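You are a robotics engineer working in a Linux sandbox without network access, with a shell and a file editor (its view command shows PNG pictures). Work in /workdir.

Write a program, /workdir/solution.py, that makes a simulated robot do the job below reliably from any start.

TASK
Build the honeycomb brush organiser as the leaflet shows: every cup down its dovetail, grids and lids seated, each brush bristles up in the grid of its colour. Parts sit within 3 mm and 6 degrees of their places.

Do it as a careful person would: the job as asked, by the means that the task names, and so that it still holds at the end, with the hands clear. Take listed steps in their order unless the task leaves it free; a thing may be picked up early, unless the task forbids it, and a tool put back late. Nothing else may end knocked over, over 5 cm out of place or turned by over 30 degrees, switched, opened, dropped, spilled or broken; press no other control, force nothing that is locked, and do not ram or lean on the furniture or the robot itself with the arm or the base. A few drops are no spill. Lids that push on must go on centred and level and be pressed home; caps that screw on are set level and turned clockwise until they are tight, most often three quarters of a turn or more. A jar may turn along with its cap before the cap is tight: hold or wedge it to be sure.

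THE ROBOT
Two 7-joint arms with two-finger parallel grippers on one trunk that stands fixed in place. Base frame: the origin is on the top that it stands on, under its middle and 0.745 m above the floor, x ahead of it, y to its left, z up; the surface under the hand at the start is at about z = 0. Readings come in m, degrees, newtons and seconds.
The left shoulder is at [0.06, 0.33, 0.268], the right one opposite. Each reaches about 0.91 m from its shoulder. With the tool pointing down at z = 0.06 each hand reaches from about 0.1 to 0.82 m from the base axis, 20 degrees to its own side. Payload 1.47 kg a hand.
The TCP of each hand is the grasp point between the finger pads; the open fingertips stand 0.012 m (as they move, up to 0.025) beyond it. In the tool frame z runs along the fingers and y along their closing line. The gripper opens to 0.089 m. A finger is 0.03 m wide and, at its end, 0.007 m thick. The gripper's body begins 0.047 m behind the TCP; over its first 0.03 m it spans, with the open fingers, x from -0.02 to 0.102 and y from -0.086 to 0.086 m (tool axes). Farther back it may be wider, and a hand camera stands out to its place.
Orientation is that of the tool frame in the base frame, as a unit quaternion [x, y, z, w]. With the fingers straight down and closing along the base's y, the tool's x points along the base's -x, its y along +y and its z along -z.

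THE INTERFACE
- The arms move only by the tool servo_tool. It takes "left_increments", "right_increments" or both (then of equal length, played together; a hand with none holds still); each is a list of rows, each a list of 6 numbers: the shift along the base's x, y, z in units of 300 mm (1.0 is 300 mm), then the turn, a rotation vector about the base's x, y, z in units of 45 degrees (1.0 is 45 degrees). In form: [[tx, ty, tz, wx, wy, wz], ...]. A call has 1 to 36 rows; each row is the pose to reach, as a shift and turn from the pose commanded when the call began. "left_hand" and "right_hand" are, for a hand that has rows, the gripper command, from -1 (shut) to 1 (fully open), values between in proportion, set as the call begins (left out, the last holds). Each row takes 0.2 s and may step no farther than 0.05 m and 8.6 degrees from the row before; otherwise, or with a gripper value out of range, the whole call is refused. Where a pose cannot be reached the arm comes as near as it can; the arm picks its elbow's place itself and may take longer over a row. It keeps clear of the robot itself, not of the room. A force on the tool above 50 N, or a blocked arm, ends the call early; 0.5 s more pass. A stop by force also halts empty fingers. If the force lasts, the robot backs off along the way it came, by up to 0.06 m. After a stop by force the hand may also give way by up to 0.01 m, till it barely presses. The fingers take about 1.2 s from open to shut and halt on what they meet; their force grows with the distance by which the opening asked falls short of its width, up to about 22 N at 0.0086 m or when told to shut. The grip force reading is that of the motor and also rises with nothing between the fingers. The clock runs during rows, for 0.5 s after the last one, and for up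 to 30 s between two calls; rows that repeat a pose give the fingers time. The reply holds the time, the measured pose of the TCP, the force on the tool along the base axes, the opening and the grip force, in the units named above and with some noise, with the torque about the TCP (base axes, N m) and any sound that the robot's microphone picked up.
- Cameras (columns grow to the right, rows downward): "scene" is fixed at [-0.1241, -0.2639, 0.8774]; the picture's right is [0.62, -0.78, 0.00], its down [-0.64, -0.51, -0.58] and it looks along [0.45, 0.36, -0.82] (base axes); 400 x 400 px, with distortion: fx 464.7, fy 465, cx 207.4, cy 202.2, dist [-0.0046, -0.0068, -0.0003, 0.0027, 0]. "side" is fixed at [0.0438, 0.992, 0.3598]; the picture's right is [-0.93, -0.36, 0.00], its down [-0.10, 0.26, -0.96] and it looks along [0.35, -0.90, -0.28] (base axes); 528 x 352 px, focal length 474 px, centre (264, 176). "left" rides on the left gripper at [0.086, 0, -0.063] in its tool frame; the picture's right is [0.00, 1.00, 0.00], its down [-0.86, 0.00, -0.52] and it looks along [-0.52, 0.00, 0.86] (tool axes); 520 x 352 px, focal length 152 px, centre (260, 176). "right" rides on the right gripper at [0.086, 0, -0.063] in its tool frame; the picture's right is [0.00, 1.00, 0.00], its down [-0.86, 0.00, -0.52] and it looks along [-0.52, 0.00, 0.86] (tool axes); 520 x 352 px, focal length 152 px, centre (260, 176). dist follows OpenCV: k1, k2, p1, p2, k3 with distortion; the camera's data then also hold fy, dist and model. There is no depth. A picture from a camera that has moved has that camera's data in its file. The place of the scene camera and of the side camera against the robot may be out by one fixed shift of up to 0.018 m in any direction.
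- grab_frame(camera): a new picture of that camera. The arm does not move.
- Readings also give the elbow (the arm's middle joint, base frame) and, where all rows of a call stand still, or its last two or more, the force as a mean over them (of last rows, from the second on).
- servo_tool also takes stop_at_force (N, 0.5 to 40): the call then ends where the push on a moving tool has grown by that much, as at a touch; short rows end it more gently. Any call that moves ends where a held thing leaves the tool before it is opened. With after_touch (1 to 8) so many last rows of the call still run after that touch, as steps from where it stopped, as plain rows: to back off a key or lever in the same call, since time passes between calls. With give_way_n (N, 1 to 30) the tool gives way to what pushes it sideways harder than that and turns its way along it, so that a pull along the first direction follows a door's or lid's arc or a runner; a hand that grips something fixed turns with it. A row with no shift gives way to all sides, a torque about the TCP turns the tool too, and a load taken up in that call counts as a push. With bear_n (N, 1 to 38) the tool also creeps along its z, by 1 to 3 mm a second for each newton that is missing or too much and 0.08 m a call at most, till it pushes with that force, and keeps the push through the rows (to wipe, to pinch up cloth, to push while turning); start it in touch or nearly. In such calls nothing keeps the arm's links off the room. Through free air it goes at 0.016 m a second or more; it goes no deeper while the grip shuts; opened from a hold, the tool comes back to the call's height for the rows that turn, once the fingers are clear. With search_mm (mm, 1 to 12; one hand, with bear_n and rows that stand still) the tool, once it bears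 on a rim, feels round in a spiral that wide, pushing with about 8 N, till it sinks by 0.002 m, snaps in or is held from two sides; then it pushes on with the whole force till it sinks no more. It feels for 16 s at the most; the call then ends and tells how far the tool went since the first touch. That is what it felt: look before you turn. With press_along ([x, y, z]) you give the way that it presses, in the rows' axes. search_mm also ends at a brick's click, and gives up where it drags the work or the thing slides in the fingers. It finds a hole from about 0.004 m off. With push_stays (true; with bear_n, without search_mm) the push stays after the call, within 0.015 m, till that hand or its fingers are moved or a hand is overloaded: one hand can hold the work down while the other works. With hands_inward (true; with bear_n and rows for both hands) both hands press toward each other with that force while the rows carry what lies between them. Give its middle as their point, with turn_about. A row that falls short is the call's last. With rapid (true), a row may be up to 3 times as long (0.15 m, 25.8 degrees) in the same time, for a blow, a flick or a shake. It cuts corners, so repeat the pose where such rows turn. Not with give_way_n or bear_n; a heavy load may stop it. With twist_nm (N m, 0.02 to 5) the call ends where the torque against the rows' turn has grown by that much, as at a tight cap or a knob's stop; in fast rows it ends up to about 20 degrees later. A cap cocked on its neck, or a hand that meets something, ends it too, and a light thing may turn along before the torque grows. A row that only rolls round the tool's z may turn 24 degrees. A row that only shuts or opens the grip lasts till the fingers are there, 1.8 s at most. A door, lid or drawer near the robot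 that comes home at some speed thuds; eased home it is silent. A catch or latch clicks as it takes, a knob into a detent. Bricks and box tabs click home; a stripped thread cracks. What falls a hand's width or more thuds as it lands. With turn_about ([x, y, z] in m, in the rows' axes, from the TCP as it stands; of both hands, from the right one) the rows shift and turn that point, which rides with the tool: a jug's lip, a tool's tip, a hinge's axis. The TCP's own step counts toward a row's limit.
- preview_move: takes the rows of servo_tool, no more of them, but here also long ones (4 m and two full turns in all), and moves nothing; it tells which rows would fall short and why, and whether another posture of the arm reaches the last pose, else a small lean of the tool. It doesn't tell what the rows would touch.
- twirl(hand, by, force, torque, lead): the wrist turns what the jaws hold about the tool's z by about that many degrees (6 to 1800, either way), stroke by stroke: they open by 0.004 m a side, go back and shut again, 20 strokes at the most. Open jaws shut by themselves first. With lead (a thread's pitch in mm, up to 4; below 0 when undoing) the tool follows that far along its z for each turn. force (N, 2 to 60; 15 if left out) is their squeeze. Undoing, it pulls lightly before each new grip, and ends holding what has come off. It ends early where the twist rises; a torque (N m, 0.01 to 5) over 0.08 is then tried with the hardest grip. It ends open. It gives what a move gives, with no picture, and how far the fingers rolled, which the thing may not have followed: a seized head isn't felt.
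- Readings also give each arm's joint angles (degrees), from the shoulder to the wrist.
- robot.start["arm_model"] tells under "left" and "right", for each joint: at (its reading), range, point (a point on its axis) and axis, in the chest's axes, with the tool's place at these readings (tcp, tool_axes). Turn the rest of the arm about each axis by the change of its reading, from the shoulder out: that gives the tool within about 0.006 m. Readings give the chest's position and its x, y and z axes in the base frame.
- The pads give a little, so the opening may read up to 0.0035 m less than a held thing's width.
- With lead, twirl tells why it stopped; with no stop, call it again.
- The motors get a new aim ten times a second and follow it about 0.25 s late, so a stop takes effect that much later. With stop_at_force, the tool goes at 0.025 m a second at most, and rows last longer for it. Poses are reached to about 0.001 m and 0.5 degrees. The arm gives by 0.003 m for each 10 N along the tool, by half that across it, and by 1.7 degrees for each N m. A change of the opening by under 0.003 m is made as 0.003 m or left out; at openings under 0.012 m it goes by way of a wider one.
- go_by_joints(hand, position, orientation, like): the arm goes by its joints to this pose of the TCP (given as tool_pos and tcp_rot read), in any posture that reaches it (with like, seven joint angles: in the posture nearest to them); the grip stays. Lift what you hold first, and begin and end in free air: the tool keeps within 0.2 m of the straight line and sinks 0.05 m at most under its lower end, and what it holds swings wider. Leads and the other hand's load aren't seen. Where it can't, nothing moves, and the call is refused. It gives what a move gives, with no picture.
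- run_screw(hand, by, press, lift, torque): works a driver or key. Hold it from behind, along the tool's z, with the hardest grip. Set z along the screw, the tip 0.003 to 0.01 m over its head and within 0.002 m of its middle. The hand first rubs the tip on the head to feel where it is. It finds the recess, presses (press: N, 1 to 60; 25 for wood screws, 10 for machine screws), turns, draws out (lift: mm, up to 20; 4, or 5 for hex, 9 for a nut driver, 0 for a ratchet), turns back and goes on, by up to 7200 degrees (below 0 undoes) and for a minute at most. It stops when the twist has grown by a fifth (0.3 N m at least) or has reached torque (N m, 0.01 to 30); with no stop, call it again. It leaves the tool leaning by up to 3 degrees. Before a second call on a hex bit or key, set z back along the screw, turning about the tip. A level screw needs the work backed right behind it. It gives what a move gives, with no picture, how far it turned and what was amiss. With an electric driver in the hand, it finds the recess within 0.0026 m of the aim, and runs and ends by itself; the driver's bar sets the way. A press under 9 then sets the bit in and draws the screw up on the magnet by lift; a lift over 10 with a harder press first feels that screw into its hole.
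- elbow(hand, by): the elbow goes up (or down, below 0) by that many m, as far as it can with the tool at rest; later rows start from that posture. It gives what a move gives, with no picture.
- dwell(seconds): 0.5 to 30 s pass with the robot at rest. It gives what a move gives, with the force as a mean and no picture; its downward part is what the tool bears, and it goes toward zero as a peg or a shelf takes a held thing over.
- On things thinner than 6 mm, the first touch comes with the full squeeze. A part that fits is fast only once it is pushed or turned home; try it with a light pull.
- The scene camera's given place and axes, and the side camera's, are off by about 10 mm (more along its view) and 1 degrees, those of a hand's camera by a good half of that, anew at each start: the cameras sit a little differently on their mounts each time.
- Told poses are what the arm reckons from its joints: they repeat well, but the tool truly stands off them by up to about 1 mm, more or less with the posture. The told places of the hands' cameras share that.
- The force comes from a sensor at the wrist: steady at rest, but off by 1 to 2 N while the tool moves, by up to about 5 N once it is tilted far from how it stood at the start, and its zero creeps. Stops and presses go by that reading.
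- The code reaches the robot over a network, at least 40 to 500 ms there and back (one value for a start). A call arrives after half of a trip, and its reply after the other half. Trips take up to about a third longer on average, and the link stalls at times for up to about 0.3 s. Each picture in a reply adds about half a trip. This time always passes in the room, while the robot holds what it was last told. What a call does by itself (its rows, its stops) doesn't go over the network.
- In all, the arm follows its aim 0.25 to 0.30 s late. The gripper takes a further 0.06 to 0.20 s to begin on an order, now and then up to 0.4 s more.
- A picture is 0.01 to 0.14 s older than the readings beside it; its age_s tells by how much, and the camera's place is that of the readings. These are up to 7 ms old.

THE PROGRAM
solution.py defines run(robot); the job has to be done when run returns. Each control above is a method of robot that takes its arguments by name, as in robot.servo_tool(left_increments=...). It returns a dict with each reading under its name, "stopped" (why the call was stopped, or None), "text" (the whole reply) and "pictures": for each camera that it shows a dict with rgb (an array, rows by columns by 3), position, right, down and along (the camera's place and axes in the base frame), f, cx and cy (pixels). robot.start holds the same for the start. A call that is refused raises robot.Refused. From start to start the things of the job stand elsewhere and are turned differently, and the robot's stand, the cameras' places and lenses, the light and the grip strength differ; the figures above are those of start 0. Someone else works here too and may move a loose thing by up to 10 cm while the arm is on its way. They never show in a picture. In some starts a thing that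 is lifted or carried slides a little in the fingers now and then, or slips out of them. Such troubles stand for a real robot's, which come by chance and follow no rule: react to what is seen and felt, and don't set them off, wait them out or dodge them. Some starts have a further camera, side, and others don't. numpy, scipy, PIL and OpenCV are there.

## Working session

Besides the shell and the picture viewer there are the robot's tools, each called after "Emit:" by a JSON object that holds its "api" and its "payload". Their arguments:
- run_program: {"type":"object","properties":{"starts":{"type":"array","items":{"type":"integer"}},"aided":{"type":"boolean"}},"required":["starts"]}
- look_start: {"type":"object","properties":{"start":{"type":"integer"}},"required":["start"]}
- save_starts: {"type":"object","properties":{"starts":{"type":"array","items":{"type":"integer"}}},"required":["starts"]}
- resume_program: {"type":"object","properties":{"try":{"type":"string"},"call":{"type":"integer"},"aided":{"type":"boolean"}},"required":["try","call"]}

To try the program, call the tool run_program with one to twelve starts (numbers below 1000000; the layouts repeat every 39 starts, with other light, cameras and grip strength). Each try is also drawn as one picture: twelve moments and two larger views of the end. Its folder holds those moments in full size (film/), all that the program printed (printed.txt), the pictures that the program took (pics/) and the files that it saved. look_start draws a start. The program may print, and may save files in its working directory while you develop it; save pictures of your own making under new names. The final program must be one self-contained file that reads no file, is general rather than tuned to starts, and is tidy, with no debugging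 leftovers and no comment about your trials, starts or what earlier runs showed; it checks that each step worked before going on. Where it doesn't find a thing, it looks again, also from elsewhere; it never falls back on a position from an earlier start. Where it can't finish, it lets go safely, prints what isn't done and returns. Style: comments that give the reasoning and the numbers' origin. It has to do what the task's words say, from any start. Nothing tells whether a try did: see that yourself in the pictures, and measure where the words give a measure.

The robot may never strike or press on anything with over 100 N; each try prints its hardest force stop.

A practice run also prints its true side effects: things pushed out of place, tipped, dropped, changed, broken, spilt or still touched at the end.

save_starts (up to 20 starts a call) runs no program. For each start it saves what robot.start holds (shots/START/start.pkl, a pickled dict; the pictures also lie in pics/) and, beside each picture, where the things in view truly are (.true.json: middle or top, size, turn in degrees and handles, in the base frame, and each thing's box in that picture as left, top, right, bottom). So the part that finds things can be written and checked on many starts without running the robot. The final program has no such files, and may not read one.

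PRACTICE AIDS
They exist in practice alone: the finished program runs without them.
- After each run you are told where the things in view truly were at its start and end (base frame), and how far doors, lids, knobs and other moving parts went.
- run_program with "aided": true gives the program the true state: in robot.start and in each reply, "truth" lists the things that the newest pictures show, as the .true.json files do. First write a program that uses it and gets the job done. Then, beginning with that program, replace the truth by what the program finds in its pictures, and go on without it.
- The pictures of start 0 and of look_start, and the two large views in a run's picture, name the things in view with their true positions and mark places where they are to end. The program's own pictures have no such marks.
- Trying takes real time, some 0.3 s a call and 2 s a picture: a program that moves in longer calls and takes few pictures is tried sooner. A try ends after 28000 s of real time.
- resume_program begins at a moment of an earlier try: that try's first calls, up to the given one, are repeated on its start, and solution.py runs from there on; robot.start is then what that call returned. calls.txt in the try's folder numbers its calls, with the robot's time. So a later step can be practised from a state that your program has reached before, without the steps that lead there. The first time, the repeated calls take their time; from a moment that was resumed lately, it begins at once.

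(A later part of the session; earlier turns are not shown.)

```bash
cd /workdir && grep -nE "calibrated|^[0-9]+ world|PICK.*brush|sight.*brush|Setback" runs/035_start76313/log.txt | cut -c1-900 | head -60
```

```text
14:39 calibrated left 8 0.81 (0.324 0.213 0.000 y50 t0) d(-0.6 3.1 -4.3|-0.4 0.3 -0.4) height 0.1
26:71 calibrated right 5 0.67 (0.323 0.212 0.000 y-70 t0) d(-0.2 4.5 -11.9|0.4 0.3 -0.2) height 1.8
27:102 world stand(0.324 0.213 0.000 y-70 t0); leaflet(0.511 0.186 0.001 y-6 t30); black brush(0.367 -0.157 0.011 y3 t1); black brush(0.365 -0.067 0.011 y10 t0); black brush(0.365 -0.111 0.009 y-0 t1); purple brush(0.408 -0.156 0.010 y-1 t0); purple brush(0.408 -0.066 0.009 y-1 t0); rack(0.387 -0.111 0.000 y0 t0); tall(0.425 0.392 0.009 y10 t0)[[0, -8, -8, -13, -14, -7], [-30, -30, -30, -30, -30, -30]]; tall(0.304 0.388 0.008 y-174 t0)[[0, -25, -24, -17, -12, -15], [-30, -30, -30, -30, -30, -30]]; low(0.291 0.571 0.008 y-140 t0)[[0, -18, -17, -16, -13, -13], [-29, -30, -30, -30, -30, -30]]; low(0.424 0.565 0.007 y-105 t0)[[0, -14, -18, -14, -11, -19], [-22, -30, -29, -30, -30, -28]]; medium(0.295 0.466 0.008 y-173 t0)[[0, -20, -17, -19, -21, -21], [-30, -30, -30, -30, -30, -30]]; medium(0.395 0.477 0.008 y6 t0)[[0, -10, -9, -9, -18, -11], [-30, -30, -30, -30, -30, -30]]; purple grid(0.31
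32:118 world stand(0.324 0.213 0.000 y-70 t0); leaflet(0.511 0.186 0.001 y-6 t30); black brush(0.367 -0.157 0.011 y3 t1); black brush(0.365 -0.067 0.011 y10 t0); black brush(0.365 -0.111 0.009 y-0 t1); purple brush(0.408 -0.156 0.010 y-1 t0); purple brush(0.408 -0.066 0.009 y-1 t0); rack(0.387 -0.111 0.000 y0 t0); tall(0.425 0.392 0.009 y10 t0)[[0, -8, -8, -13, -14, -7], [-30, -30, -30, -30, -30, -30]]; tall(0.304 0.388 0.008 y-174 t0)[[0, -25, -24, -17, -12, -15], [-30, -30, -30, -30, -30, -30]]; low(0.291 0.571 0.008 y-140 t0)[[0, -18, -17, -16, -13, -13], [-29, -30, -30, -30, -30, -30]]; low(0.424 0.565 0.007 y-105 t0)[[0, -14, -18, -14, -11, -19], [-22, -30, -29, -30, -30, -28]]; medium(0.295 0.466 0.008 y-173 t0)[[0, -20, -17, -19, -21, -21], [-30, -30, -30, -30, -30, -30]]; medium(0.395 0.477 0.008 y6 t0)[[0, -10, -9, -9, -18, -11], [-30, -30, -30, -30, -30, -30]]; purple grid(0.31
48:159 world stand(0.324 0.213 0.000 y-70 t0); leaflet(0.511 0.186 0.001 y-6 t30); black brush(0.367 -0.157 0.011 y3 t1); black brush(0.365 -0.067 0.011 y10 t0); black brush(0.365 -0.111 0.009 y-0 t1); purple brush(0.408 -0.156 0.010 y-1 t0); purple brush(0.408 -0.066 0.009 y-1 t0); rack(0.387 -0.111 0.000 y0 t0); tall(0.425 0.392 0.009 y10 t0)[[0, -8, -8, -13, -14, -7], [-30, -30, -30, -30, -30, -30]]; tall(0.304 0.388 0.008 y-174 t0)[[0, -25, -24, -17, -12, -15], [-30, -30, -30, -30, -30, -30]]; low(0.291 0.571 0.008 y-140 t0)[[0, -18, -17, -16, -13, -13], [-29, -30, -30, -30, -30, -30]]; low(0.424 0.565 0.007 y-105 t0)[[0, -14, -18, -14, -11, -19], [-22, -30, -29, -30, -30, -28]]; medium(0.295 0.466 0.008 y-173 t0)[[0, -20, -17, -19, -21, -21], [-30, -30, -30, -30, -30, -30]]; medium(0.395 0.477 0.008 y6 t0)[[0, -10, -9, -9, -18, -11], [-30, -30, -30, -30, -30, -30]]; purple grid(0.31
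319:585 PICK purple brush (0.408 -0.066 0.009 y-1 t0) left grasp (-0.000 0.019 0.130 y90 t35) cost 0.0 0.0 0.0  to (0.378 0.217 0.015 y21 t0)
321:600 sight purple brush 0.84 36 like 1.00 d(-0.1 0.6 -0.2|-0.2 -0.1 -0.0)
322:602 sight purple brush 0.78 39 like 1.00 d(-0.2 0.4 -0.5|-0.5 0.0 0.0)
340:629 PICK black brush (0.365 -0.067 0.011 y10 t0) left grasp (-0.019 0.000 0.130 y180 t35) cost 0.0 0.0 0.0  to (0.347 0.248 0.015 y50 t0)
342:637 sight black brush 0.79 37 like 1.00 d(-0.4 0.3 -0.6|-0.2 -0.6 -0.0)
343:639 sight black brush 0.81 40 like 1.00 d(0.1 0.8 -0.0|-0.2 -0.1 -0.0)
362:668 PICK black brush (0.365 -0.111 0.009 y-0 t1) left grasp (0.005 0.018 0.130 y75 t35) cost 0.0 0.0 0.8  to (0.368 0.245 0.015 y-55 t0)
364:674 sight black brush 0.74 36 like 0.11 d(-1.1 0.9 -0.3|-0.3 0.6 0.0)
365:676 sight black brush 0.75 39 like 0.11 d(0.2 0.6 -0.4|-0.5 -0.6 -0.0)
386:706 PICK purple brush (0.408 -0.156 0.010 y-1 t0) left grasp (-0.000 0.019 0.130 y90 t35) cost 0.0 0.0 0.1  to (0.385 0.195 0.015 y-160 t0)
388:711 sight purple brush 0.49 36 like 0.11 d(1.7 0.4 -0.3|-0.5 -0.7 -0.0)
389:713 sight purple brush 0.44 39 like 0.11 d(-2.5 -0.1 0.0|0.1 0.5 0.0)
432:790 world stand(0.324 0.213 0.000 y-70 t0); leaflet(0.511 0.186 0.001 y-6 t30); black brush(0.367 -0.157 0.011 y3 t1); black brush(0.348 0.249 0.015 y-70 t0); black brush(0.368 0.245 0.015 y-70 t0); purple brush(0.386 0.195 0.015 y-70 t0); purple brush(0.377 0.217 0.015 y-70 t0); rack(0.387 -0.111 0.000 y0 t0); tall(0.358 0.253 0.012 y-130 t0)[[0, -24, -27, -29, -30, -24], [-30, -30, -30, -30, -30, -30]]; tall(0.375 0.204 0.012 y170 t0)[[0, -30, -30, -27, -23, -26], [-30, -30, -30, -30, -30, -30]]; low(0.290 0.173 0.012 y50 t0)[[0, -30, -28, -25, -29, -27], [-30, -30, -30, -30, -30, -30]]; low(0.272 0.223 0.012 y-10 t0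)[[0, -26, -30, -22, -21, -30], [-30, -30, -30, -30, -30, -30]]; medium(0.342 0.163 0.012 y110 t0)[[0, -30, -28, -30, -30, -30], [-30, -30, -30, -30, -30, -30]]; medium(0.306 0.263 0.012 y-70 t0)[[0, -27, -27, -25, -30, -30], [-30, -30, -30, -30, -30, -30]]; purple grid
433:Setback: no purple brush is in sight.
449:837 world stand(0.324 0.213 0.000 y-70 t0); leaflet(0.511 0.186 0.001 y-6 t30); black brush(0.367 -0.157 0.011 y3 t1); black brush(0.348 0.249 0.015 y-70 t0); black brush(0.368 0.245 0.015 y-70 t0); purple brush(0.386 0.195 0.015 y-70 t0); purple brush(0.377 0.217 0.015 y-70 t0); rack(0.387 -0.111 0.000 y0 t0); tall(0.358 0.253 0.012 y-130 t0)[[0, -24, -27, -29, -30, -24], [-30, -30, -30, -30, -30, -30]]; tall(0.375 0.204 0.012 y170 t0)[[0, -30, -30, -27, -23, -26], [-30, -30, -30, -30, -30, -30]]; low(0.290 0.173 0.012 y50 t0)[[0, -30, -28, -25, -29, -27], [-30, -30, -30, -30, -30, -30]]; low(0.272 0.223 0.012 y-10 t0)[[0, -26, -30, -22, -21, -30], [-30, -30, -30, -30, -30, -30]]; medium(0.342 0.163 0.012 y110 t0)[[0, -30, -28, -30, -30, -30], [-30, -30, -30, -30, -30, -30]]; medium(0.306 0.263 0.012 y-70 t0)[[0, -27, -27, -25, -30, -30], [-30, -30, -30, -30, -30, -30]]; purple grid
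450:Setback: no purple brush is in sight.
466:884 world stand(0.324 0.213 0.000 y-70 t0); leaflet(0.511 0.186 0.001 y-6 t30); black brush(0.367 -0.157 0.011 y3 t1); black brush(0.348 0.249 0.015 y-70 t0); black brush(0.368 0.245 0.015 y-70 t0); purple brush(0.386 0.195 0.015 y-70 t0); purple brush(0.377 0.217 0.015 y-70 t0); rack(0.387 -0.111 0.000 y0 t0); tall(0.358 0.253 0.012 y-130 t0)[[0, -24, -27, -29, -30, -24], [-30, -30, -30, -30, -30, -30]]; tall(0.375 0.204 0.012 y170 t0)[[0, -30, -30, -27, -23, -26], [-30, -30, -30, -30, -30, -30]]; low(0.290 0.173 0.012 y50 t0)[[0, -30, -28, -25, -29, -27], [-30, -30, -30, -30, -30, -30]]; low(0.272 0.223 0.012 y-10 t0)[[0, -26, -30, -22, -21, -30], [-30, -30, -30, -30, -30, -30]]; medium(0.342 0.163 0.012 y110 t0)[[0, -30, -28, -30, -30, -30], [-30, -30, -30, -30, -30, -30]]; medium(0.306 0.263 0.012 y-70 t0)[[0, -27, -27, -25, -30, -30], [-30, -30, -30, -30, -30, -30]]; purple grid
467:Setback: no purple brush is in sight.
483:934 world stand(0.324 0.213 0.000 y-70 t0); leaflet(0.511 0.186 0.001 y-6 t30); black brush(0.367 -0.157 0.011 y3 t1); black brush(0.348 0.249 0.015 y-70 t0); black brush(0.368 0.245 0.015 y-70 t0); purple brush(0.386 0.195 0.015 y-70 t0); purple brush(0.377 0.217 0.015 y-70 t0); rack(0.387 -0.111 0.000 y0 t0); tall(0.358 0.253 0.012 y-130 t0)[[0, -24, -27, -29, -30, -24], [-30, -30, -30, -30, -30, -30]]; tall(0.375 0.204 0.012 y170 t0)[[0, -30, -30, -27, -23, -26], [-30, -30, -30, -30, -30, -30]]; low(0.290 0.173 0.012 y50 t0)[[0, -30, -28, -25, -29, -27], [-30, -30, -30, -30, -30, -30]]; low(0.272 0.223 0.012 y-10 t0)[[0, -26, -30, -22, -21, -30], [-30, -30, -30, -30, -30, -30]]; medium(0.342 0.163 0.012 y110 t0)[[0, -30, -28, -30, -30, -30], [-30, -30, -30, -30, -30, -30]]; medium(0.306 0.263 0.012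 y-70 t0)[[0, -27, -27, -25, -30, -30], [-30, -30, -30, -30, -30, -30]]; purple grid
484:Setback: no purple brush is in sight.
500:986 world stand(0.324 0.213 0.000 y-70 t0); leaflet(0.511 0.186 0.001 y-6 t30); black brush(0.367 -0.157 0.011 y3 t1); black brush(0.348 0.249 0.015 y-70 t0); black brush(0.368 0.245 0.015 y-70 t0); purple brush(0.386 0.195 0.015 y-70 t0); purple brush(0.377 0.217 0.015 y-70 t0); rack(0.387 -0.111 0.000 y0 t0); tall(0.358 0.253 0.012 y-130 t0)[[0, -24, -27, -29, -30, -24], [-30, -30, -30, -30, -30, -30]]; tall(0.375 0.204 0.012 y170 t0)[[0, -30, -30, -27, -23, -26], [-30, -30, -30, -30, -30, -30]]; low(0.290 0.173 0.012 y50 t0)[[0, -30, -28, -25, -29, -27], [-30, -30, -30, -30, -30, -30]]; low(0.272 0.223 0.012 y-10 t0)[[0, -26, -30, -22, -21, -30], [-30, -30, -30, -30, -30, -30]]; medium(0.342 0.163 0.012 y110 t0)[[0, -30, -28, -30, -30, -30], [-30, -30, -30, -30, -30, -30]]; medium(0.306 0.263 0.012 y-70 t0)[[0, -27, -27, -25, -30, -30], [-30, -30, -30, -30, -30, -30]]; purple grid
501:Setback: no purple brush is in sight.
517:1036 world stand(0.324 0.213 0.000 y-70 t0); leaflet(0.511 0.186 0.001 y-6 t30); black brush(0.367 -0.157 0.011 y3 t1); black brush(0.348 0.249 0.015 y-70 t0); black brush(0.368 0.245 0.015 y-70 t0); purple brush(0.386 0.195 0.015 y-70 t0); purple brush(0.377 0.217 0.015 y-70 t0); rack(0.387 -0.111 0.000 y0 t0); tall(0.358 0.253 0.012 y-130 t0)[[0, -24, -27, -29, -30, -24], [-30, -30, -30, -30, -30, -30]]; tall(0.375 0.204 0.012 y170 t0)[[0, -30, -30, -27, -23, -26], [-30, -30, -30, -30, -30, -30]]; low(0.290 0.173 0.012 y50 t0)[[0, -30, -28, -25, -29, -27], [-30, -30, -30, -30, -30, -30]]; low(0.272 0.223 0.012 y-10 t0)[[0, -26, -30, -22, -21, -30], [-30, -30, -30, -30, -30, -30]]; medium(0.342 0.163 0.012 y110 t0)[[0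, -30, -28, -30, -30, -30], [-30, -30, -30, -30, -30, -30]]; medium(0.306 0.263 0.012 y-70 t0)[[0, -27, -27, -25, -30, -30], [-30, -30, -30, -30, -30, -30]]; purple gri
518:Setback: no purple brush is in sight.
534:1084 world stand(0.324 0.213 0.000 y-70 t0); leaflet(0.511 0.186 0.001 y-6 t30); black brush(0.367 -0.157 0.011 y3 t1); black brush(0.348 0.249 0.015 y-70 t0); black brush(0.368 0.245 0.015 y-70 t0); purple brush(0.386 0.195 0.015 y-70 t0); purple brush(0.377 0.217 0.015 y-70 t0); rack(0.387 -0.111 0.000 y0 t0); tall(0.358 0.253 0.012 y-130 t0)[[0, -24, -27, -29, -30, -24], [-30, -30, -30, -30, -30, -30]]; tall(0.375 0.204 0.012 y170 t0)[[0, -30, -30, -27, -23, -26], [-30, -30, -30, -30, -30, -30]]; low(0.290 0.173 0.012 y50 t0)[[0, -30, -28, -25, -29, -27], [-30, -30, -30, -30, -30, -30]]; low(0.272 0.223 0.012 y-10 t0)[[0, -26, -30, -22, -21, -30], [-30, -30, -30, -30, -30, -30]]; medium(0.342 0.163 0.012 y110 t0)[[0, -30, -28, -30, -30, -30], [-30, -30, -30, -30, -30, -30]]; medium(0.306 0.263 0.012 y-70 t0)[[0, -27, -27, -25, -30, -30], [-30, -30, -30, -30, -30, -30]]; purple gri
535:Setback: no purple brush is in sight.
551:1127 world stand(0.324 0.213 0.000 y-70 t0); leaflet(0.511 0.186 0.001 y-6 t30); black brush(0.367 -0.157 0.011 y3 t1); black brush(0.348 0.249 0.015 y-70 t0); black brush(0.368 0.245 0.015 y-70 t0); purple brush(0.386 0.195 0.015 y-70 t0); purple brush(0.377 0.217 0.015 y-70 t0); rack(0.387 -0.111 0.000 y0 t0); tall(0.358 0.253 0.012 y-130 t0)[[0, -24, -27, -29, -30, -24], [-30, -30, -30, -30, -30, -30]]; tall(0.375 0.204 0.012 y170 t0)[[0, -30, -30, -27, -23, -26], [-30, -30, -30, -30, -30, -30]]; low(0.290 0.173 0.012 y50 t0)[[0, -30, -28, -25, -29, -27], [-30, -30, -30, -30, -30, -30]]; low(0.272 0.223 0.012 y-10 t0)[[0, -26, -30,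 -22, -21, -30], [-30, -30, -30, -30, -30, -30]]; medium(0.342 0.163 0.012 y110 t0)[[0, -30, -28, -30, -30, -30], [-30, -30, -30, -30, -30, -30]]; medium(0.306 0.263 0.012 y-70 t0)[[0, -27, -27, -25, -30, -30], [-30, -30, -30, -30, -30, -30]]; purple gri
552:Setback: no purple brush is in sight.
568:1174 world stand(0.324 0.213 0.000 y-70 t0); leaflet(0.511 0.186 0.001 y-6 t30); black brush(0.367 -0.157 0.011 y3 t1); black brush(0.348 0.249 0.015 y-70 t0); black brush(0.368 0.245 0.015 y-70 t0); purple brush(0.386 0.195 0.015 y-70 t0); purple brush(0.377 0.217 0.015 y-70 t0); rack(0.387 -0.111 0.000 y0 t0); tall(0.358 0.253 0.012 y-130 t0)[[0, -24, -27, -29, -30, -24], [-30, -30, -30, -30, -30, -30]]; tall(0.375 0.204 0.012 y170 t0)[[0, -30, -30, -27, -23, -26], [-30, -30, -30, -30, -30, -30]]; low(0.290 0.173 0.012 y50 t0)[[0, -30, -28, -25, -29, -27], [-30, -30, -30, -30, -30, -30]]; low(0.272 0.223 0.012 y-10 t0)[[0, -26, -30, -22, -21, -30], [-30, -30, -30, -30, -30, -30]]; medium(0.342 0.163 0.012 y110 t0)[[0, -30, -28, -30, -30, -30], [-30, -30, -30, -30, -30, -30]]; medium(0.306 0.263 0.012 y-70 t0)[[0, -27, -27, -25, -30, -30], [-30, -30, -30, -30, -30, -30]]; purple gri
569:Setback: no purple brush is in sight.
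570:1174 PICK black brush (0.367 -0.157 0.011 y3 t1) left grasp (0.009 0.016 0.130 y60 t35) cost 0.0 0.0 0.3  to (0.360 0.266 0.015 y20 t0)
573:1193 sight black brush 0.77 37 like 1.00 d(-1.9 0.8 -0.2|-0.0 0.5 0.0)
574:1195 sight black brush 0.77 40 like 1.00 d(-1.6 1.0 -0.7|-0.2 0.7 -0.0)
641:1285 world stand(0.324 0.213 0.000 y-70 t0); leaflet(0.511 0.186 0.001 y-6 t30); black brush(0.359 0.267 0.015 y-70 t1); black brush(0.346 0.249 0.015 y-70 t0); black brush(0.369 0.246 0.015 y-70 t1); purple brush(0.385 0.196 0.015 y-70 t1); purple brush(0.379 0.218 0.015 y-70 t1); rack(0.387 -0.111 0.000 y0 t0); tall(0.358 0.254 0.012 y-130 t0)[[0, -24, -27, -29, -30, -24], [-30, -30, -30, -30, -30, -30]]; tall(0.376 0.204 0.012 y170 t0)[[0, -30, -30, -27, -23, -26], [-30, -30, -30, -30, -30, -30]]; low(0.290 0.173 0.012 y50 t0)[[0, -30, -28, -25, -29, -27], [-30, -30, -30, -30, -30, -30]]; low(0.273 0.222 0.012 y-10 t0)[[0, -26, -30, -22, -21, -30], [-30, -30, -30, -30, -30, -30]]; medium(0.342 0.164 0.012 y110 t0)[[0, -30, -28, -30, -30, -30], [-30, -30, -30, -30, -30, -30]]; medium(0.306 0.263 0.012 y-70 t0)[[0, -27, -27, -25, -30, -30], [-30, -30, -30, -30, -30, -30]]; purple gr
642:Setback: no purple brush is in sight.
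658:1332 world stand(0.324 0.213 0.000 y-70 t0); leaflet(0.511 0.186 0.001 y-6 t30); black brush(0.359 0.267 0.015 y-70 t1); black brush(0.346 0.249 0.015 y-70 t0); black brush(0.369 0.246 0.015 y-70 t1); purple brush(0.385 0.196 0.015 y-70 t1); purple brush(0.379 0.218 0.015 y-70 t1); rack(0.387 -0.111 0.000 y0 t0); tall(0.358 0.254 0.012 y-130 t0)[[0, -24, -27, -29, -30, -24], [-30, -30, -30, -30, -30, -30]]; tall(0.376 0.204 0.012 y170 t0)[[0, -30, -30, -27, -23, -26], [-30, -30, -30, -30, -30, -30]]; low(0.290 0.173 0.012 y50 t0)[[0, -30, -28, -25, -29, -27], [-30, -30, -30, -30, -30, -30]]; low(0.273 0.222 0.012 y-10 t0)[[0, -26, -30, -22, -21, -30], [-30, -30, -30, -30, -30, -30]]; medium(0.342 0.164 0.012 y110 t0)[[0, -30, -28, -30, -30, -30], [-30, -30, -30, -30, -30, -30]]; medium(0.306 0.263 0.012 y-70 t0)[[0, -27, -27, -25, -30, -30], [-30, -30, -30, -30, -30, -30]]; purple gr
659:Setback: no purple brush is in sight.
675:1378 world stand(0.324 0.213 0.000 y-70 t0); leaflet(0.511 0.186 0.001 y-6 t30); black brush(0.359 0.267 0.015 y-70 t1); black brush(0.346 0.249 0.015 y-70 t0); black brush(0.369 0.246 0.015 y-70 t1); purple brush(0.385 0.196 0.015 y-70 t1); purple brush(0.379 0.218 0.015 y-70 t1); rack(0.387 -0.111 0.000 y0 t0); tall(0.358 0.254 0.012 y-130 t0)[[0, -24, -27, -29, -30, -24], [-30, -30, -30, -30, -30, -30]]; tall(0.376 0.204 0.012 y170 t0)[[0, -30, -30, -27, -23, -26], [-30, -30, -30, -30, -30, -30]]; low(0.290 0.173 0.012 y50 t0)[[0, -30, -28, -25, -29, -27], [-30, -30, -30, -30, -30, -30]]; low(0.273 0.222 0.012 y-10 t0)[[0, -26, -30, -22, -21, -30], [-30, -30, -30, -30, -30, -30]]; medium(0.342 0.164 0.012 y110 t0)[[0, -30, -28, -30, -30, -30], [-30, -30, -30, -30, -30, -30]]; medium(0.306 0.263 0.012 y-70 t0)[[0, -27, -27, -25, -30, -30],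 [-30, -30, -30, -30, -30, -30]]; purple gr
676:Setback: no purple brush is in sight.
692:1428 world stand(0.324 0.213 0.000 y-70 t0); leaflet(0.511 0.186 0.001 y-6 t30); black brush(0.359 0.267 0.015 y-70 t1); black brush(0.346 0.249 0.015 y-70 t0); black brush(0.369 0.246 0.015 y-70 t1); purple brush(0.385 0.196 0.015 y-70 t1); purple brush(0.379 0.218 0.015 y-70 t1); rack(0.387 -0.111 0.000 y0 t0); tall(0.358 0.254 0.012 y-130 t0)[[0, -24, -27, -29, -30, -24], [-30, -30, -30, -30, -30, -30]]; tall(0.376 0.204 0.012 y170 t0)[[0, -30, -30, -27, -23, -26], [-30, -30, -30, -30, -30, -30]]; low(0.290 0.173 0.012 y50 t0)[[0, -30, -28, -25, -29, -27], [-30, -30, -30, -30, -30, -30]]; low(0.273 0.222 0.012 y-10 t0)[[0, -26, -30, -22, -21, -30], [-30, -30, -30, -30, -30, -30]]; medium(0.342 0.164 0.012 y110 t0)[[0, -30, -28, -30, -30, -30], [-30, -30, -30, -30, -30, -30]]; medium(0.306 0.263 0.012 y-70 t0)[[0, -27, -27, -25, -30, -30], [-30, -30, -30, -30, -30, -30]]; purple gr
693:Setback: no purple brush is in sight.
709:1474 world stand(0.324 0.213 0.000 y-70 t0); leaflet(0.511 0.186 0.001 y-6 t30); black brush(0.359 0.267 0.015 y-70 t1); black brush(0.346 0.249 0.015 y-70 t0); black brush(0.369 0.246 0.015 y-70 t1); purple brush(0.385 0.196 0.015 y-70 t1); purple brush(0.379 0.218 0.015 y-70 t1); rack(0.387 -0.111 0.000 y0 t0); tall(0.358 0.254 0.012 y-130 t0)[[0, -24, -27, -29, -30, -24], [-30, -30, -30, -30, -30, -30]]; tall(0.376 0.204 0.012 y170 t0)[[0, -30, -30, -27, -23, -26], [-30, -30, -30, -30, -30, -30]]; low(0.290 0.173 0.012 y50 t0)[[0, -30, -28, -25, -29, -27], [-30, -30, -30, -30, -30, -30]]; low(0.273 0.222 0.012 y-10 t0)[[0, -26, -30, -22, -21, -30], [-30, -30, -30, -30, -30, -30]]; medium(0.342 0.164 0.012 y110 t0)[[0, -30, -28, -30, -30, -30], [-30, -30,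 -30, -30, -30, -30]]; medium(0.306 0.263 0.012 y-70 t0)[[0, -27, -27, -25, -30, -30], [-30, -30, -30, -30, -30, -30]]; purple gr
710:1474 PICK purple brush (0.551 0.026 0.069 y1 t43) right grasp (0.013 0.013 0.130 y45 t35) cost 0.0 0.0 0.6  to (0.363 0.200 0.015 y154 t0)
712:1484 sight purple brush 0.27 38 like 0.11 d(-1.0 1.3 -0.2|0.4 0.4 0.5)
713:Setback: the purple brush is not where it was.
```

```bash
cd /workdir && sed -n 110,420p src/e_finding.py
```

```text
def attitudes(tilts, step, rolls):
    """Turns that tilt a thing's axis by each of tilts, toward all sides, step degrees apart."""
    return [rotation((0, 0, side)) @ rotation((0, tilt, 0)) @ rotation((0, 0, roll)) for tilt in tilts
            for side in np.linspace(0, 360, max(1, round(360 * np.sin(np.radians(tilt)) / step)), endpoint=False)
            for roll in rolls]


def ways_to_rest(kind, fallen):
    """How a cup or cover may lie. Each way is the height of a point on its axis, the heights above the
    table at which that point may be, the part's turns, and colours that have to show near that point."""
    paint, colour = SHAPES[kind].paint, COLOUR[kind]
    standing = attitudes((0, 14), 14, range(0, 60, 10))     # one foot on the board's edge tilts a part
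    if kind in CUPS:
        height = CUP_HEIGHT[kind]
        if fallen:
            ball = UP * height / 2 + 0.015 * np.vstack([np.eye(3), -np.eye(3)])
            return [(height / 2, np.arange(0.026, 0.058, 0.004), attitudes((30, 45, 60, 75, 90), 10, (0, 30)), {colour: ball})]
        return [(height, height + np.array([0.001, BOARD_TOP - 0.001, PLATE_TOP]), standing, paint)]
    if not fallen:
        return [(LID_TOP, np.arange(0.012, 0.025, 0.004), standing, paint)]
    # A fallen cover may lie on the organiser, stand on edge, or rest on its knob and an edge of its plate.
    paint, rolls = {**paint, colour: 0.4 * paint[colour]}, range(0, 60, 15)
    return [(LID_TOP, np.arange(0.012, 0.125, 0.004), attitudes((0, 15, 30, 50), 16, rolls), paint),
            (LID_TOP, np.arange(0.024, 0.038, 0.004), attitudes((70, 90), 16, rolls), paint),
            (0, 0.025 + np.array([0, BOARD_TOP]), attitudes([141], 9, [0]), {colour: paint[colour] * (1, 1, 0)})]


def colour_share(views, points, colour):
    """How much of points (places by points by 3) has the colour, over the views that show them."""
    agree, total, points = 0.0, 0.05, np.ascontiguousarray(points.swapaxes(0, 1), np.float32)
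    for view in views:
        votes, near = view.colour_votes(points, colour), view.nearness(points[0])
        agree, total = agree + (votes > 0).mean(axis=0) * near, total + (votes != 0).mean(axis=0) * near
    return agree / total


def likeness(kind, place, views, others):
    """How well the worst of a part's colours shows where it should; 1 if none of it is in sight."""
    shares = []
    for colour, points in SHAPES[kind].paint.items():
        if colour != "warm" or tilt_of(place) < 110:    # a cover on its back hides its knob
            colour = "warm" if colour == "copper" and lies(place) else colour   # seen square on, a ferrule glints
            points = apply(place, points)
            votes = np.concatenate([view.colour_votes(points, colour)[view.shows(points, others)] for view in views])
            shares.append(((votes > 0).sum() + 0.5) / ((votes != 0).sum() + 0.5) / GLINT.get(colour, 1))
    return min(shares)


def fitting_shape(kind):
    """Loose cups are fitted without their rail, whose side is judged afterwards."""
    return PLAIN_CUPS.get(kind, SHAPES[kind])


def guesses(kind, fallen, *search_terms):
    """Rough poses at which the pictures suggest a part of this kind."""
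    if kind in BRUSHES:
        return brush_guesses(kind, fallen, *search_terms)
    return [place for way in ways_to_rest(kind, fallen) for place in body_guesses(kind, fallen, way, *search_terms)]


def body_guesses(kind, fallen, way, views, low, high, ruled_out, most):
    """The likeliest poses of a cup or cover that rests in one way, between the corners low and high."""
    shape, (anchor, heights, turns, paint) = fitting_shape(kind), way
    step = 0.004 if fallen and kind in CUPS else 0.003
    cells = {}
    for height in heights:
        places = lattice((*low, height), (*high, height), step)
        for colour, points in paint.items():
            places = places[colour_share(views, places[:, None] + points - UP * anchor, colour) > 0.45 * GLINT.get(colour, 1)]
        for place in places[~ruled_out(places)]:
            cells.setdefault(tuple(place // 0.07), []).append(place)
    found = []
    # Which edges are in sight, and where an outline runs, is worked out once for each cell of places.
    for places in map(np.array, cells.values()):
        middle = places.mean(axis=0)

        def marks_for(view, turn):
            eye = turn.T @ (view.camera[:3, 3] - middle) + UP * anchor
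            marks = shape.edges(eye)
            marks = marks[np.abs(marks[:, 2] - anchor) < (0.03 if kind in CUPS and not fallen else 0.07)]
            return marks[~shape.hides(eye, marks[:, :3])] - (0, 0, anchor, 0, 0, 0, 0)

        scores, best = search(marks_for, turns, places, nearest(views, middle, 4))
        found += [(scores[k], *places[k], best[k]) for k in peaks(scores, places, 0.012, 3)]
    found = np.array(found).reshape(-1, 5)
    return [pose(found[k, 1:4], turns[int(found[k, 4])]) @ shift(z=-anchor)
            for k in peaks(found[:, 0], found[:, 1:4], 0.012, most)]


def brush_guesses(kind, fallen, views, low, high, ruled_out, most):
    """The same for a brush: a straight rod of the handle's colour that runs into a ferrule."""
    anchor, colour = 0.085, COLOUR[kind]
    axes = np.array([turn[:, 2] for turn in attitudes(range(0, 101, 5) if fallen else [0], 5, [0])])
    found = [np.zeros((0, 7))]
    for height in np.arange(0.005, 0.13, 0.003) if fallen else [anchor + BOARD_TOP]:
        places = lattice((*low, height), (*high, height), 0.003 if fallen else 0.002)
        places = places[colour_share(views, places[:, None], colour) > (0.6 if fallen else 0.4)]
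        places = places[~ruled_out(places)]
        above_table = axes[np.minimum(height - axes[:, 2] * anchor, height + axes[:, 2] * 0.07) > -0.002]
        for some in np.array_split(places, len(places) * len(above_table) // 30000 + 1):
            rods = np.hstack([np.repeat(some, len(above_table), axis=0), np.tile(above_table, (len(some), 1))])
            for along, shade in ((-0.02, colour), (0.018, colour), (np.mean(FERRULE) - anchor, "warm")):
                rods = rods[colour_share(views, (rods[:, :3] + along * rods[:, 3:])[:, None], shade) > 0.4]
            score, total = np.zeros(len(rods)), np.full(len(rods), 2.0)
            for view in views if len(rods) else ():
                aside = np.cross(rods[:, 3:], rods[:, :3] - view.camera[:3, 3])
                aside *= HANDLE / np.linalg.norm(aside, axis=1, keepdims=True)
                marks = np.stack([np.column_stack([along * rods[:, 3:] + side * aside, rods[:, 3:], np.ones(len(rods))])
                                  for along in np.linspace(-0.03, 0.05, 8) for side in (-1, 1)], axis=1)
                agreement, weight = sweep(view, marks, rods[:, :3], 1.0)
                score, total = score + agreement * view.nearness(rods[:, :3]), total + weight * view.nearness(rods[:, :3])
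            found.append(np.column_stack([score / total, rods]))
    found = np.vstack(found)
    return [pose(found[k, 1:4], turn_onto(UP, found[k, 4:])) @ shift(z=-anchor)
            for k in peaks(found[:, 0], found[:, 1:4], 0.012, most)]


def either_end(kind, place):
    """A cup's pose, and that of one that takes up the same room with foot and mouth exchanged."""
    return place, place @ shift(z=CUP_HEIGHT[kind]) @ spin(x=180)


def look_alikes(kind, place):
    """Poses that a rough search cannot tell from place."""
    if kind in CUPS:
        return [end @ spin(z=roll) for end in either_end(kind, place) for roll in range(0, 60, 15 if lies(place) else 60)]
    return [place, place @ spin(z=60)] if "grid" in kind else [place]


def polished(kind, place, views, others):
    """A part fitted once more. A middling fit may have stuck with only one end
    of the part right: it is tried again, with either end swung aside by 10 mm."""
    shape = fitting_shape(kind)
    fits = [refine(shape, place, views, others, spans=NARROW)]
    if REFUTED < fits[0].support < FOUND + 0.1:
        for end, lean in itertools.product((0, 2 * shape.middle[2]), polygon(np.degrees(0.005 / shape.reach), 4)):
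            fits.append(refine(shape, place @ shift(z=end) @ spin(*lean) @ shift(z=-end), views, others))
    return max(fits, key=lambda fit: fit.support + 0.03 * (fit is fits[0]))


def best_fit(kind, place, views, others):
    """The best of the look-alikes; a toppled cup more likely leans mouth up, which settles a near tie."""
    shape = fitting_shape(kind)
    views = nearest(views, apply(place, shape.middle), 6)
    fits = [refine(shape, alike, views, others) for alike in look_alikes(kind, place)]
    fit = max(fits, key=lambda fit: fit.support + 0.02 * fit.pose[2, 2])
    fit = polished(kind, fit.pose, views, others)
    fit.likeness = likeness(kind, fit.pose, views, others) if views else 0
    return fit


def rail_votes(kind, place, view, others):
    """For each of a cup's six sides, how much the picture speaks for the rail being there.

    Edges that a rail would show count for it where they are found, and against it where not.
    """
    votes = []
    for side in range(0, 360, 60):
        trial = place @ spin(z=side)
        fit = judge(RAIL_ALONE, trial, [view], [(PLAIN_CUPS[kind], place), *others])
        votes.append((fit.support - REFUTED) * fit.seen)
    return np.array(votes)


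def mouth_vote(kind, place, view, others):
    """The same for the cup's mouth being where its pose says. A mouth has 0.2 to 0.75 of its rim's
    brightness, while a foot is as bright in its middle as at its edge."""
    rings = np.vstack([polygon(MOUTH / 2, 6), polygon((MOUTH + FLAT) / 2, 6)])
    points = apply(place, [(*point, CUP_HEIGHT[kind] + 0.0005) for point in rings])
    shown, tones = view.shows(points, others).reshape(2, 6), view.tones_at(points).mean(axis=1).reshape(2, 6)
    if shown.sum(axis=1).min() < 4 or angle_between(view.camera[:3, 3] - points[0], place[:3, 2]) > 72:
        return 0.0
    middle, rim = (np.median(ring[seen]) ** 2 for ring, seen in zip(tones, shown))
    return np.clip(50 * (0.77 - middle / rim), -12, 12) * np.sqrt(view.nearness(points[0]))


# ----------------------------------------------------------------------------
# A part in the fingers: it can shift along the pads and pivot between them.
# ----------------------------------------------------------------------------
def knocked_poses(shape, view, expected, pads):
    """Rough poses of a held part that a knock has pushed up the fingers or turned right round between them."""
    anchor, grip = pads[:3, 3], expected @ pads
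    places = apply(grip, lattice((-0.02, 0, -0.035), (0.02, 0, 0.02), 0.0015))
    turns = [(grip @ spin(y=pivot) @ inverse(pads))[:3, :3] for pivot in range(-110, 111, 4)]

    def marks_for(view, turn):
        eye = turn.T @ (view.camera[:3, 3] - grip[:3, 3]) + anchor
        marks = shape.edges(eye)
        return marks[~shape.hides(eye, marks[:, :3])] - (*anchor, 0, 0, 0, 0)

    scores, best = search(marks_for, turns, places, [view], 1.0)
    return [pose(places[k], turns[best[k]]) @ shift(*-anchor) for k in peaks(scores, places, 0.004, 12)]


def fit_held(shape, view, tool, roll):
    """Fit a cup or cover that was taken with the tool at this pose in its frame. Tells also whether it has slid.

    A knob lets its cover turn by roll degrees or so.
    """
    expected, pads = view.tool @ inverse(tool), tool @ shift(z=0.015)

    def best_of(starts):
        fits = [refine(shape, start, [view], (), (2, 0.7, 2, 0.7, 5, roll), WIDE + NARROW, pads) for start in starts]
        return max(fits, key=lambda fit: fit.support * min(fit.seen, 30), default=Fit(expected, 0, 0))

    fit = refine(shape, expected, [view], (), (1.7, 0.7, 0.7, 0.7, 1.5, roll), WIDE, pads)
    slid = best_of(lifted(expected @ pads @ nudge((along, 0, 0, 0, pivot, 0)) @ inverse(pads), -drop)     # by its weight
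                   for along, drop, pivot in itertools.product((-5, 0, 5), (0, 0.005, 0.01, 0.015), (-12, 0, 12)))
    log("  free", "%.2f > %.2f %d" % (fit.support, slid.support, slid.seen), diff(inverse(view.tool) @ expected @ pads, inverse(view.tool) @ slid.pose @ pads)) #DEV
    if max(fit.support, slid.support) < FOUND - 0.1:
        knocked = best_of(knocked_poses(shape, view, expected, pads))
        log("  wide", "%.2f %d" % (knocked.support, knocked.seen), diff(inverse(view.tool) @ expected @ pads, inverse(view.tool) @ knocked.pose @ pads)) #DEV
        slid = knocked if knocked.support > FOUND and knocked.seen > 30 else slid   # among so many, only a good fit counts
    return (slid, True) if slid.support > max(fit.support + 0.1, PLAUSIBLE) else (fit, False)


def tones_along(view, place, heights, aside=0.0):
    """The picture's tones at these heights of a rod, or that far beside it."""
    across = unit(np.cross(place[:3, 2], view.camera[:3, 3] - place[:3, 3]))
    return view.tones_at(apply(place, np.outer(heights, UP)) + aside * across)


def ferrule_shift(view, place):
    """By how much a held brush's ferrule begins higher than its pose says: where the colour turns warm."""
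    heights = FERRULE[0] + np.arange(-0.035, 0.015, 0.00025)
    red, _, blue = sum(tones_along(view, place, heights, aside) for aside in (-0.0025, 0, 0.0025)).T
    seen = heights[20 + np.convolve((red - blue) / (red + blue), np.repeat([1, -1], 20), "valid").argmax()]
    eye = apply(inverse(place), view.camera[:3, 3])
    return seen + (eye[2] - seen) * HANDLE / np.hypot(*eye[:2]) - FERRULE[0]    # that edge is on the rod's near side


def tip_shift(view, place):
    """The same for the handle's end; or None if it does not stand out from all that is round it."""
    heights = np.arange(0.08, -0.05, -0.00025)
    tones = [tones_along(view, place, heights, aside) for aside in (0, -0.0065, 0.0065)]
    core, left, right = np.linalg.norm(tones - np.median(tones[0][heights > 0.05], axis=0), axis=2)
    # Against the handle's own tone, its shading stays under 30, a grid of its colour under 65, the table near 120.
    first = np.argmax((core > 32) & (heights < 0.05))
    contrast = core[first:first + 20].max()
    if not first or contrast < 65:
        return None
    end = first - 8 + np.argmax(core[first - 8:] > contrast / 2)
    if min(np.median(side[end - 32:end]) for side in (left, right)) < 65:
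        return None
    return heights[end] + 0.0005    # a rounded end, seen aslant, looks half a millimetre longer


def fit_held_brush(shape, view, tool):
    """A held brush slides and pivots in a plane with the camera, where its outline shows neither.
    The ferrule's edge tells the one and the tip the other. Gives the pose and tip_shift."""
    pivot = pose(UP * 0.122, tool[:3, :3])
    place = refine(shape, view.tool @ inverse(tool), [view], (), (0.01, 1, 0.01, 1, 0.01, 1), WIDE, pivot).pose
    slide = ferrule_shift(view, place)
    if abs(slide) > 0.002:      # below that, the height at which it was taken is the surer
        place = place @ shift(z=slide)
    tip, eye = tip_shift(view, place), view.camera[:3, 3]
    log("  brush slide %.1f tip" % (slide * 1000), tip and round(tip * 1000, 1)) #DEV
    if tip is not None:
        sight = unit(apply(place, UP * tip) - eye)
        place = max((place @ pivot @ spin(y=angle) @ inverse(pivot) for angle in np.arange(-25, 25, 0.1)),
                    key=lambda turned_so: unit(turned_so[:3, 3] - eye) @ sight)
    return place, tip
```

```bash
cd /workdir && cat src/f_world.py
```

```text
# ----------------------------------------------------------------------------
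# What is where.
# ----------------------------------------------------------------------------
DEBUG = False #DEV
def log(*a): print("%.0f" % getattr(globals().get("DEV"), "t", 0), *a) #DEV
def diff(a, b): return "d(%.1f %.1f %.1f|%.1f %.1f %.1f)" % (*((b[:3, 3] - a[:3, 3]) * 1000), *rotvec_of(b[:3, :3] @ a[:3, :3].T)) #DEV
def truly(thing): return DEV.truly(thing) if hasattr(globals().get("DEV"), "f") else "" #DEV
def show(a): return "(%.3f %.3f %.3f y%.0f t%.0f)" % (*a[:3, 3], yaw_of(a), tilt_of(a)) #DEV
KIT = {"black brush": 3, "purple brush": 3, "tall": 2, "low": 2, "medium": 2, "purple grid": 1, "black grid": 1, "lid": 4}
SURE = 10       # votes: a rail or a mouth in full view earns about that much from one picture
TABLE = (0.08, -0.46), (0.6, 0.82)      # the part of the table that the hands work on
NEAREST_WALL = 0.68                     # the table is too deep for the wall to be nearer


class Thing:
    def __init__(self, kind, place, shape=None):
        self.kind, self.pose, self.shape = kind, place, shape or SHAPES[kind]
        self.votes = np.zeros((2, 6))   # of a cup: for either end as its mouth, and each side as its rail's
        self.rested = []                # the poses in which it has been put down
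        self.slot = None                # once it is built in

    @property
    def middle(self):
        return apply(self.pose, self.shape.middle)

    def fills(self, points, margin=0.0):
        """Which points lie in the room that it takes up; for the leaflet and the rack, or within margin of that."""
        x, y, z = apply(inverse(self.pose), points).T
        if self.kind == "leaflet":
            return (x > -0.005 - margin) & (np.abs(y) < 0.22)
        if self.kind == "rack":
            return np.all(np.abs([x, y, z]).T < self.shape.skin.max(axis=0) + margin, axis=1)
        radius = 0.012 if self.kind in BRUSHES else 0.032
        return (np.hypot(x, y) < radius) & (z > -0.003) & (z < 2 * self.shape.middle[2] + 0.002)

    @property
    def skin(self):
        return apply(self.pose, self.shape.skin)

    @property
    def in_doubt(self):
        return self.kind in CUPS and self.votes.flat[1:].max() > -SURE

    def weigh(self, views, others):
        """Add what the views say about a cup's mouth and rail, and give it the likeliest of its twelve poses."""
        ends = either_end(self.kind, self.pose)
        for view in views:
            self.votes += [rail_votes(self.kind, end, view, others) + mouth_vote(self.kind, end, view, others) for end in ends]
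        end, side = divmod(self.votes.argmax(), 6)
        self.pose = ends[end] @ spin(z=60 * side)
        # No pose is ever ruled out by more than a few good pictures can make up for.
        votes = np.maximum(self.votes - self.votes.max(), -3 * SURE)
        self.votes = np.array([np.roll(votes[end], -side), np.roll(votes[1 - end], side)])


class World:
    def __init__(self, keep_link):
        self.keep_link = keep_link      # a short call, so that the link to the robot is not silent through a long search
        self.things = []
        self.stand = self.rack = None
        self.wall, self.table_end = NEAREST_WALL, TABLE[1][1]
        self.bare = np.zeros((0, 3))    # points of the table that neither a board nor the cloth covers
        self.boards = np.zeros((0, 3))  # points within the two boards on which the parts are laid out

    def add(self, kind, place, shape=None):
        self.things.append(Thing(kind, place, shape))
        return self.things[-1]

    def of_kind(self, *kinds):
        return [thing for thing in self.things if thing.kind in kinds]

    def loose(self, *kinds):
        return [thing for thing in self.of_kind(*(kinds or KIT)) if not thing.slot]

    def built(self):
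        return [thing for thing in self.things if thing.slot]

    def bodies(self, *but):
        return [(thing.shape, thing.pose) for thing in self.things if thing not in but]

    def missing(self, kind):
        return KIT[kind] - len(self.of_kind(kind))

    def astray(self, point):
        """How far a point is outside that part of the table which the hands work on, or too near to its end."""
        return np.linalg.norm(point[:2] - np.clip(point[:2], TABLE[0], (TABLE[1][0], self.table_end - 0.08)))

    def rules_out(self, kind, points):
        """Which points cannot be amid a loose part: those within other things and, for a flat cover, those in mid-air."""
        margin = 0.008 * (kind not in BRUSHES)
        out = np.any([thing.fills(points, margin) for thing in self.things if thing.kind != "rack" or margin], axis=0)
        if kind in COVERS:
            carriers = spatial.cKDTree(np.vstack([thing.skin for thing in self.things if thing.kind != "leaflet"]))
            out |= (points[:, 2] > BOARD_TOP + 0.032) & np.isinf(carriers.query(points, distance_upper_bound=0.03)[0])
        return out

    def seek(self, views, may_lie, point=(0, 0), within=1.0):
        """Look round a point for all parts that are missing: first standing, then, for the kinds in may_lie, fallen."""
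        corners = (0, TABLE[0][1]), (self.wall - 0.03, self.table_end)      # a dropped part may roll far
        low, high = (np.clip(np.add(point[:2], reach), *corners) for reach in (-within, within))
        known, fits = list(self.things), {kind: [] for kind in KIT}
        for fallen, kind in itertools.product((False, True), KIT):
            ruled_out = functools.partial(self.rules_out, kind)
            if self.missing(kind) and (kind in may_lie or not fallen):
                self.keep_link()
                fits[kind] += [best_fit(kind, place, views, self.bodies())
                               for place in guesses(kind, fallen, views, low, high, ruled_out, 3 + 2 * self.missing(kind))]
            if DEBUG: fits[kind] and print(kind,fallen,' | '.join('%.2f %.2f %d %s%s'%(f.support,f.likeness,f.seen,show(f.pose),'X'*int(ruled_out(apply(f.pose,SHAPES[kind].middle)[None])[0])) for f in sorted(fits[kind],key=lambda f:-f.support)[:5])) #DEV
            for fit in sorted(fits[kind], key=lambda fit: -fit.support * np.sqrt(fit.likeness)):
                # A weak fit is taken only once no fallen part explains the pictures better, and never for a
                # tipped cover: that shows so few edges that a board's corner may pass for it.
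                tipped = kind in COVERS and tilt_of(fit.pose) > 40
                enough = (PLAUSIBLE + 0.02 if fallen and not tipped else FOUND) - 0.08 * (kind in BRUSHES)
                if (self.missing(kind) and fit.support > enough and fit.likeness > 0.45 and fit.seen > 25 + 35 * tipped
                        and not ruled_out(apply(fit.pose, SHAPES[kind].middle)[None])[0]):
                    self.add(kind, fit.pose)
            self.place_rack()
        # Now that it is known what hides what, fit them once more.
        for thing in self.of_kind(*KIT):
            if thing not in known:
                near, others = nearest(views, thing.middle, 6), self.bodies(thing)
                thing.pose = polished(thing.kind, thing.pose, near, others).pose
                if thing.kind in CUPS:
                    thing.weigh(near, others)

    def review(self, views):
        """Forget the loose parts that the views should show but do not."""
        for thing in self.loose():
            near = nearest(views, thing.middle, 4, 0.33)
            fit = refine(fitting_shape(thing.kind), thing.pose, near, self.bodies(thing), spans=NARROW)
            if fit.seen > 40 and fit.support < REFUTED:
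                self.things.remove(thing)

    def track_stand(self, views, search_round=False):
        """Follow the stand and all that is built on it. Tells whether the views bear it out.

        Cups swivel in their dovetails by up to 7 degrees, so the hub alone counts where enough of it shows.
        """
        built, stand = self.built(), self.stand
        whole = Compound([(thing.shape, inverse(stand.pose) @ thing.pose) for thing in built])

        def move_to(place):
            change = (like_turn(place, stand.pose) if len(built) == 1 else place) @ inverse(stand.pose)
            for thing in built:
                thing.pose = change @ thing.pose

        if search_round:
            fit = find_moved(whole, stand.pose, views, self.bodies(*built))
            if not fit:
                return False
            move_to(fit.pose)
        hub = refine(STAND, stand.pose, views, self.bodies(stand), (2, 2, 0.01, 0.01, 0.01, 2))
        log("hub %.2f %d" % (hub.support, hub.seen), diff(stand.pose, hub.pose)) #DEV
        if hub.seen > 50 and hub.support > FOUND:
            move_to(hub.pose)
            return True
        fit = refine(whole, stand.pose, views, self.bodies(*built), (2, 2, 0.01, 0.01, 0.01, 0.01))
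        log("whole %.2f %d" % (fit.support, fit.seen), diff(stand.pose, fit.pose)) #DEV
        if fit.seen < 40:       # too little of it shows to tell
            return True
        if fit.support > PLAUSIBLE and gap_between(fit.pose, stand.pose)[0] > 0.0015:    # more than the cups' play explains
            move_to(fit.pose)
        return fit.support > REFUTED

    def note_table(self, views):
        """Find the table's bounds, and tell its bare top from the boards: the rectangles round large patches of wood."""
        # The back edge, along the wall, shows on either side of the leaflet; the left end, behind the boards.
        edges = [find_table_edge(views, (0.62, y), (0.84, y)) for y in (-0.25, 0.57)]
        self.wall = min((edge[0] for edge in edges if edge is not None), default=NEAREST_WALL)
        edge = find_table_edge(views, (0.58, 0.62), (0.58, 0.96))
        self.table_end = TABLE[1][1] if edge is None else edge[1]
        places = lattice((*TABLE[0], 0), (*TABLE[1], 0), 0.01)
        self.bare = places[(colour_share(views, places[:, None], "white") > 0.7) & (places[:, 1] < self.table_end)]
        places = lattice((*TABLE[0], BOARD_TOP), (TABLE[1][0], self.table_end, BOARD_TOP), 0.004)
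        wood = places[colour_share(views, places[:, None], "warm") > 0.5]
        count, patches = csgraph.connected_components(spatial.cKDTree(wood).sparse_distance_matrix(spatial.cKDTree(wood), 0.005))
        covered = np.zeros(len(places), bool)
        for patch in np.flatnonzero(np.bincount(patches, minlength=count) > 600):     # a fifth of a board
            middle, size, yaw = cv2.minAreaRect(np.float32(wood[patches == patch, :2]))
            on_board = apply(inverse(upright((*middle, 0), yaw)), places)[:, :2]
            covered |= np.all(np.abs(on_board) < np.array(size) / 2 + 0.002, axis=1)
        self.boards = places[covered & (colour_share(views, places[:, None], "white") < 0.7)] - UP * 0.002

    def free_spots(self, *but):
        """Spots of bare table, 40 mm all round and in easy reach, those with the most room for the hand first."""
        counts = spatial.cKDTree(self.bare).query_ball_point(self.bare, 0.04, return_length=True)
        x, y, _ = self.bare.T
        handy = (np.abs(x - 0.33) < 0.15) & (np.hypot(x - 0.06, np.abs(y) - 0.33) > 0.25)
        spots = self.bare[handy & (counts >= 0.9 * np.pi * 4 ** 2)]
        cloud = np.vstack([thing.skin for thing in self.things if thing not in but])
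        room = spatial.cKDTree(cloud[:, :2]).query(spots[:, :2])[0]
        scores = (room > 0.055) * (np.minimum(room, 0.09) + 0.15 - 0.15 * np.linalg.norm(spots - self.stand.pose[:3, 3], axis=1))
        return spots[peaks(scores, spots, 0.06, 6)]

    def place_rack(self):
        """The rack is a block that stands 20 mm out round the brushes' feet."""
        feet = [thing.pose[:2, 3] for thing in self.loose(*BRUSHES)
                if tilt_of(thing.pose) < 10 and np.linalg.norm((thing.pose - self.stand.pose)[:2, 3]) > 0.09]
        if len(feet) >= 5:
            middle, size, yaw = cv2.minAreaRect(np.float32(feet))
            x, y = np.array(size) / 2 + 0.021
            self.rack = self.rack or self.add("rack", None, SHAPES["lid"])
            self.rack.pose = upright((*middle, 0), yaw)
            self.rack.shape = prism_shape(rectangle(-x, x, -y, y), 0, RACK_TOP, 0.005)
```

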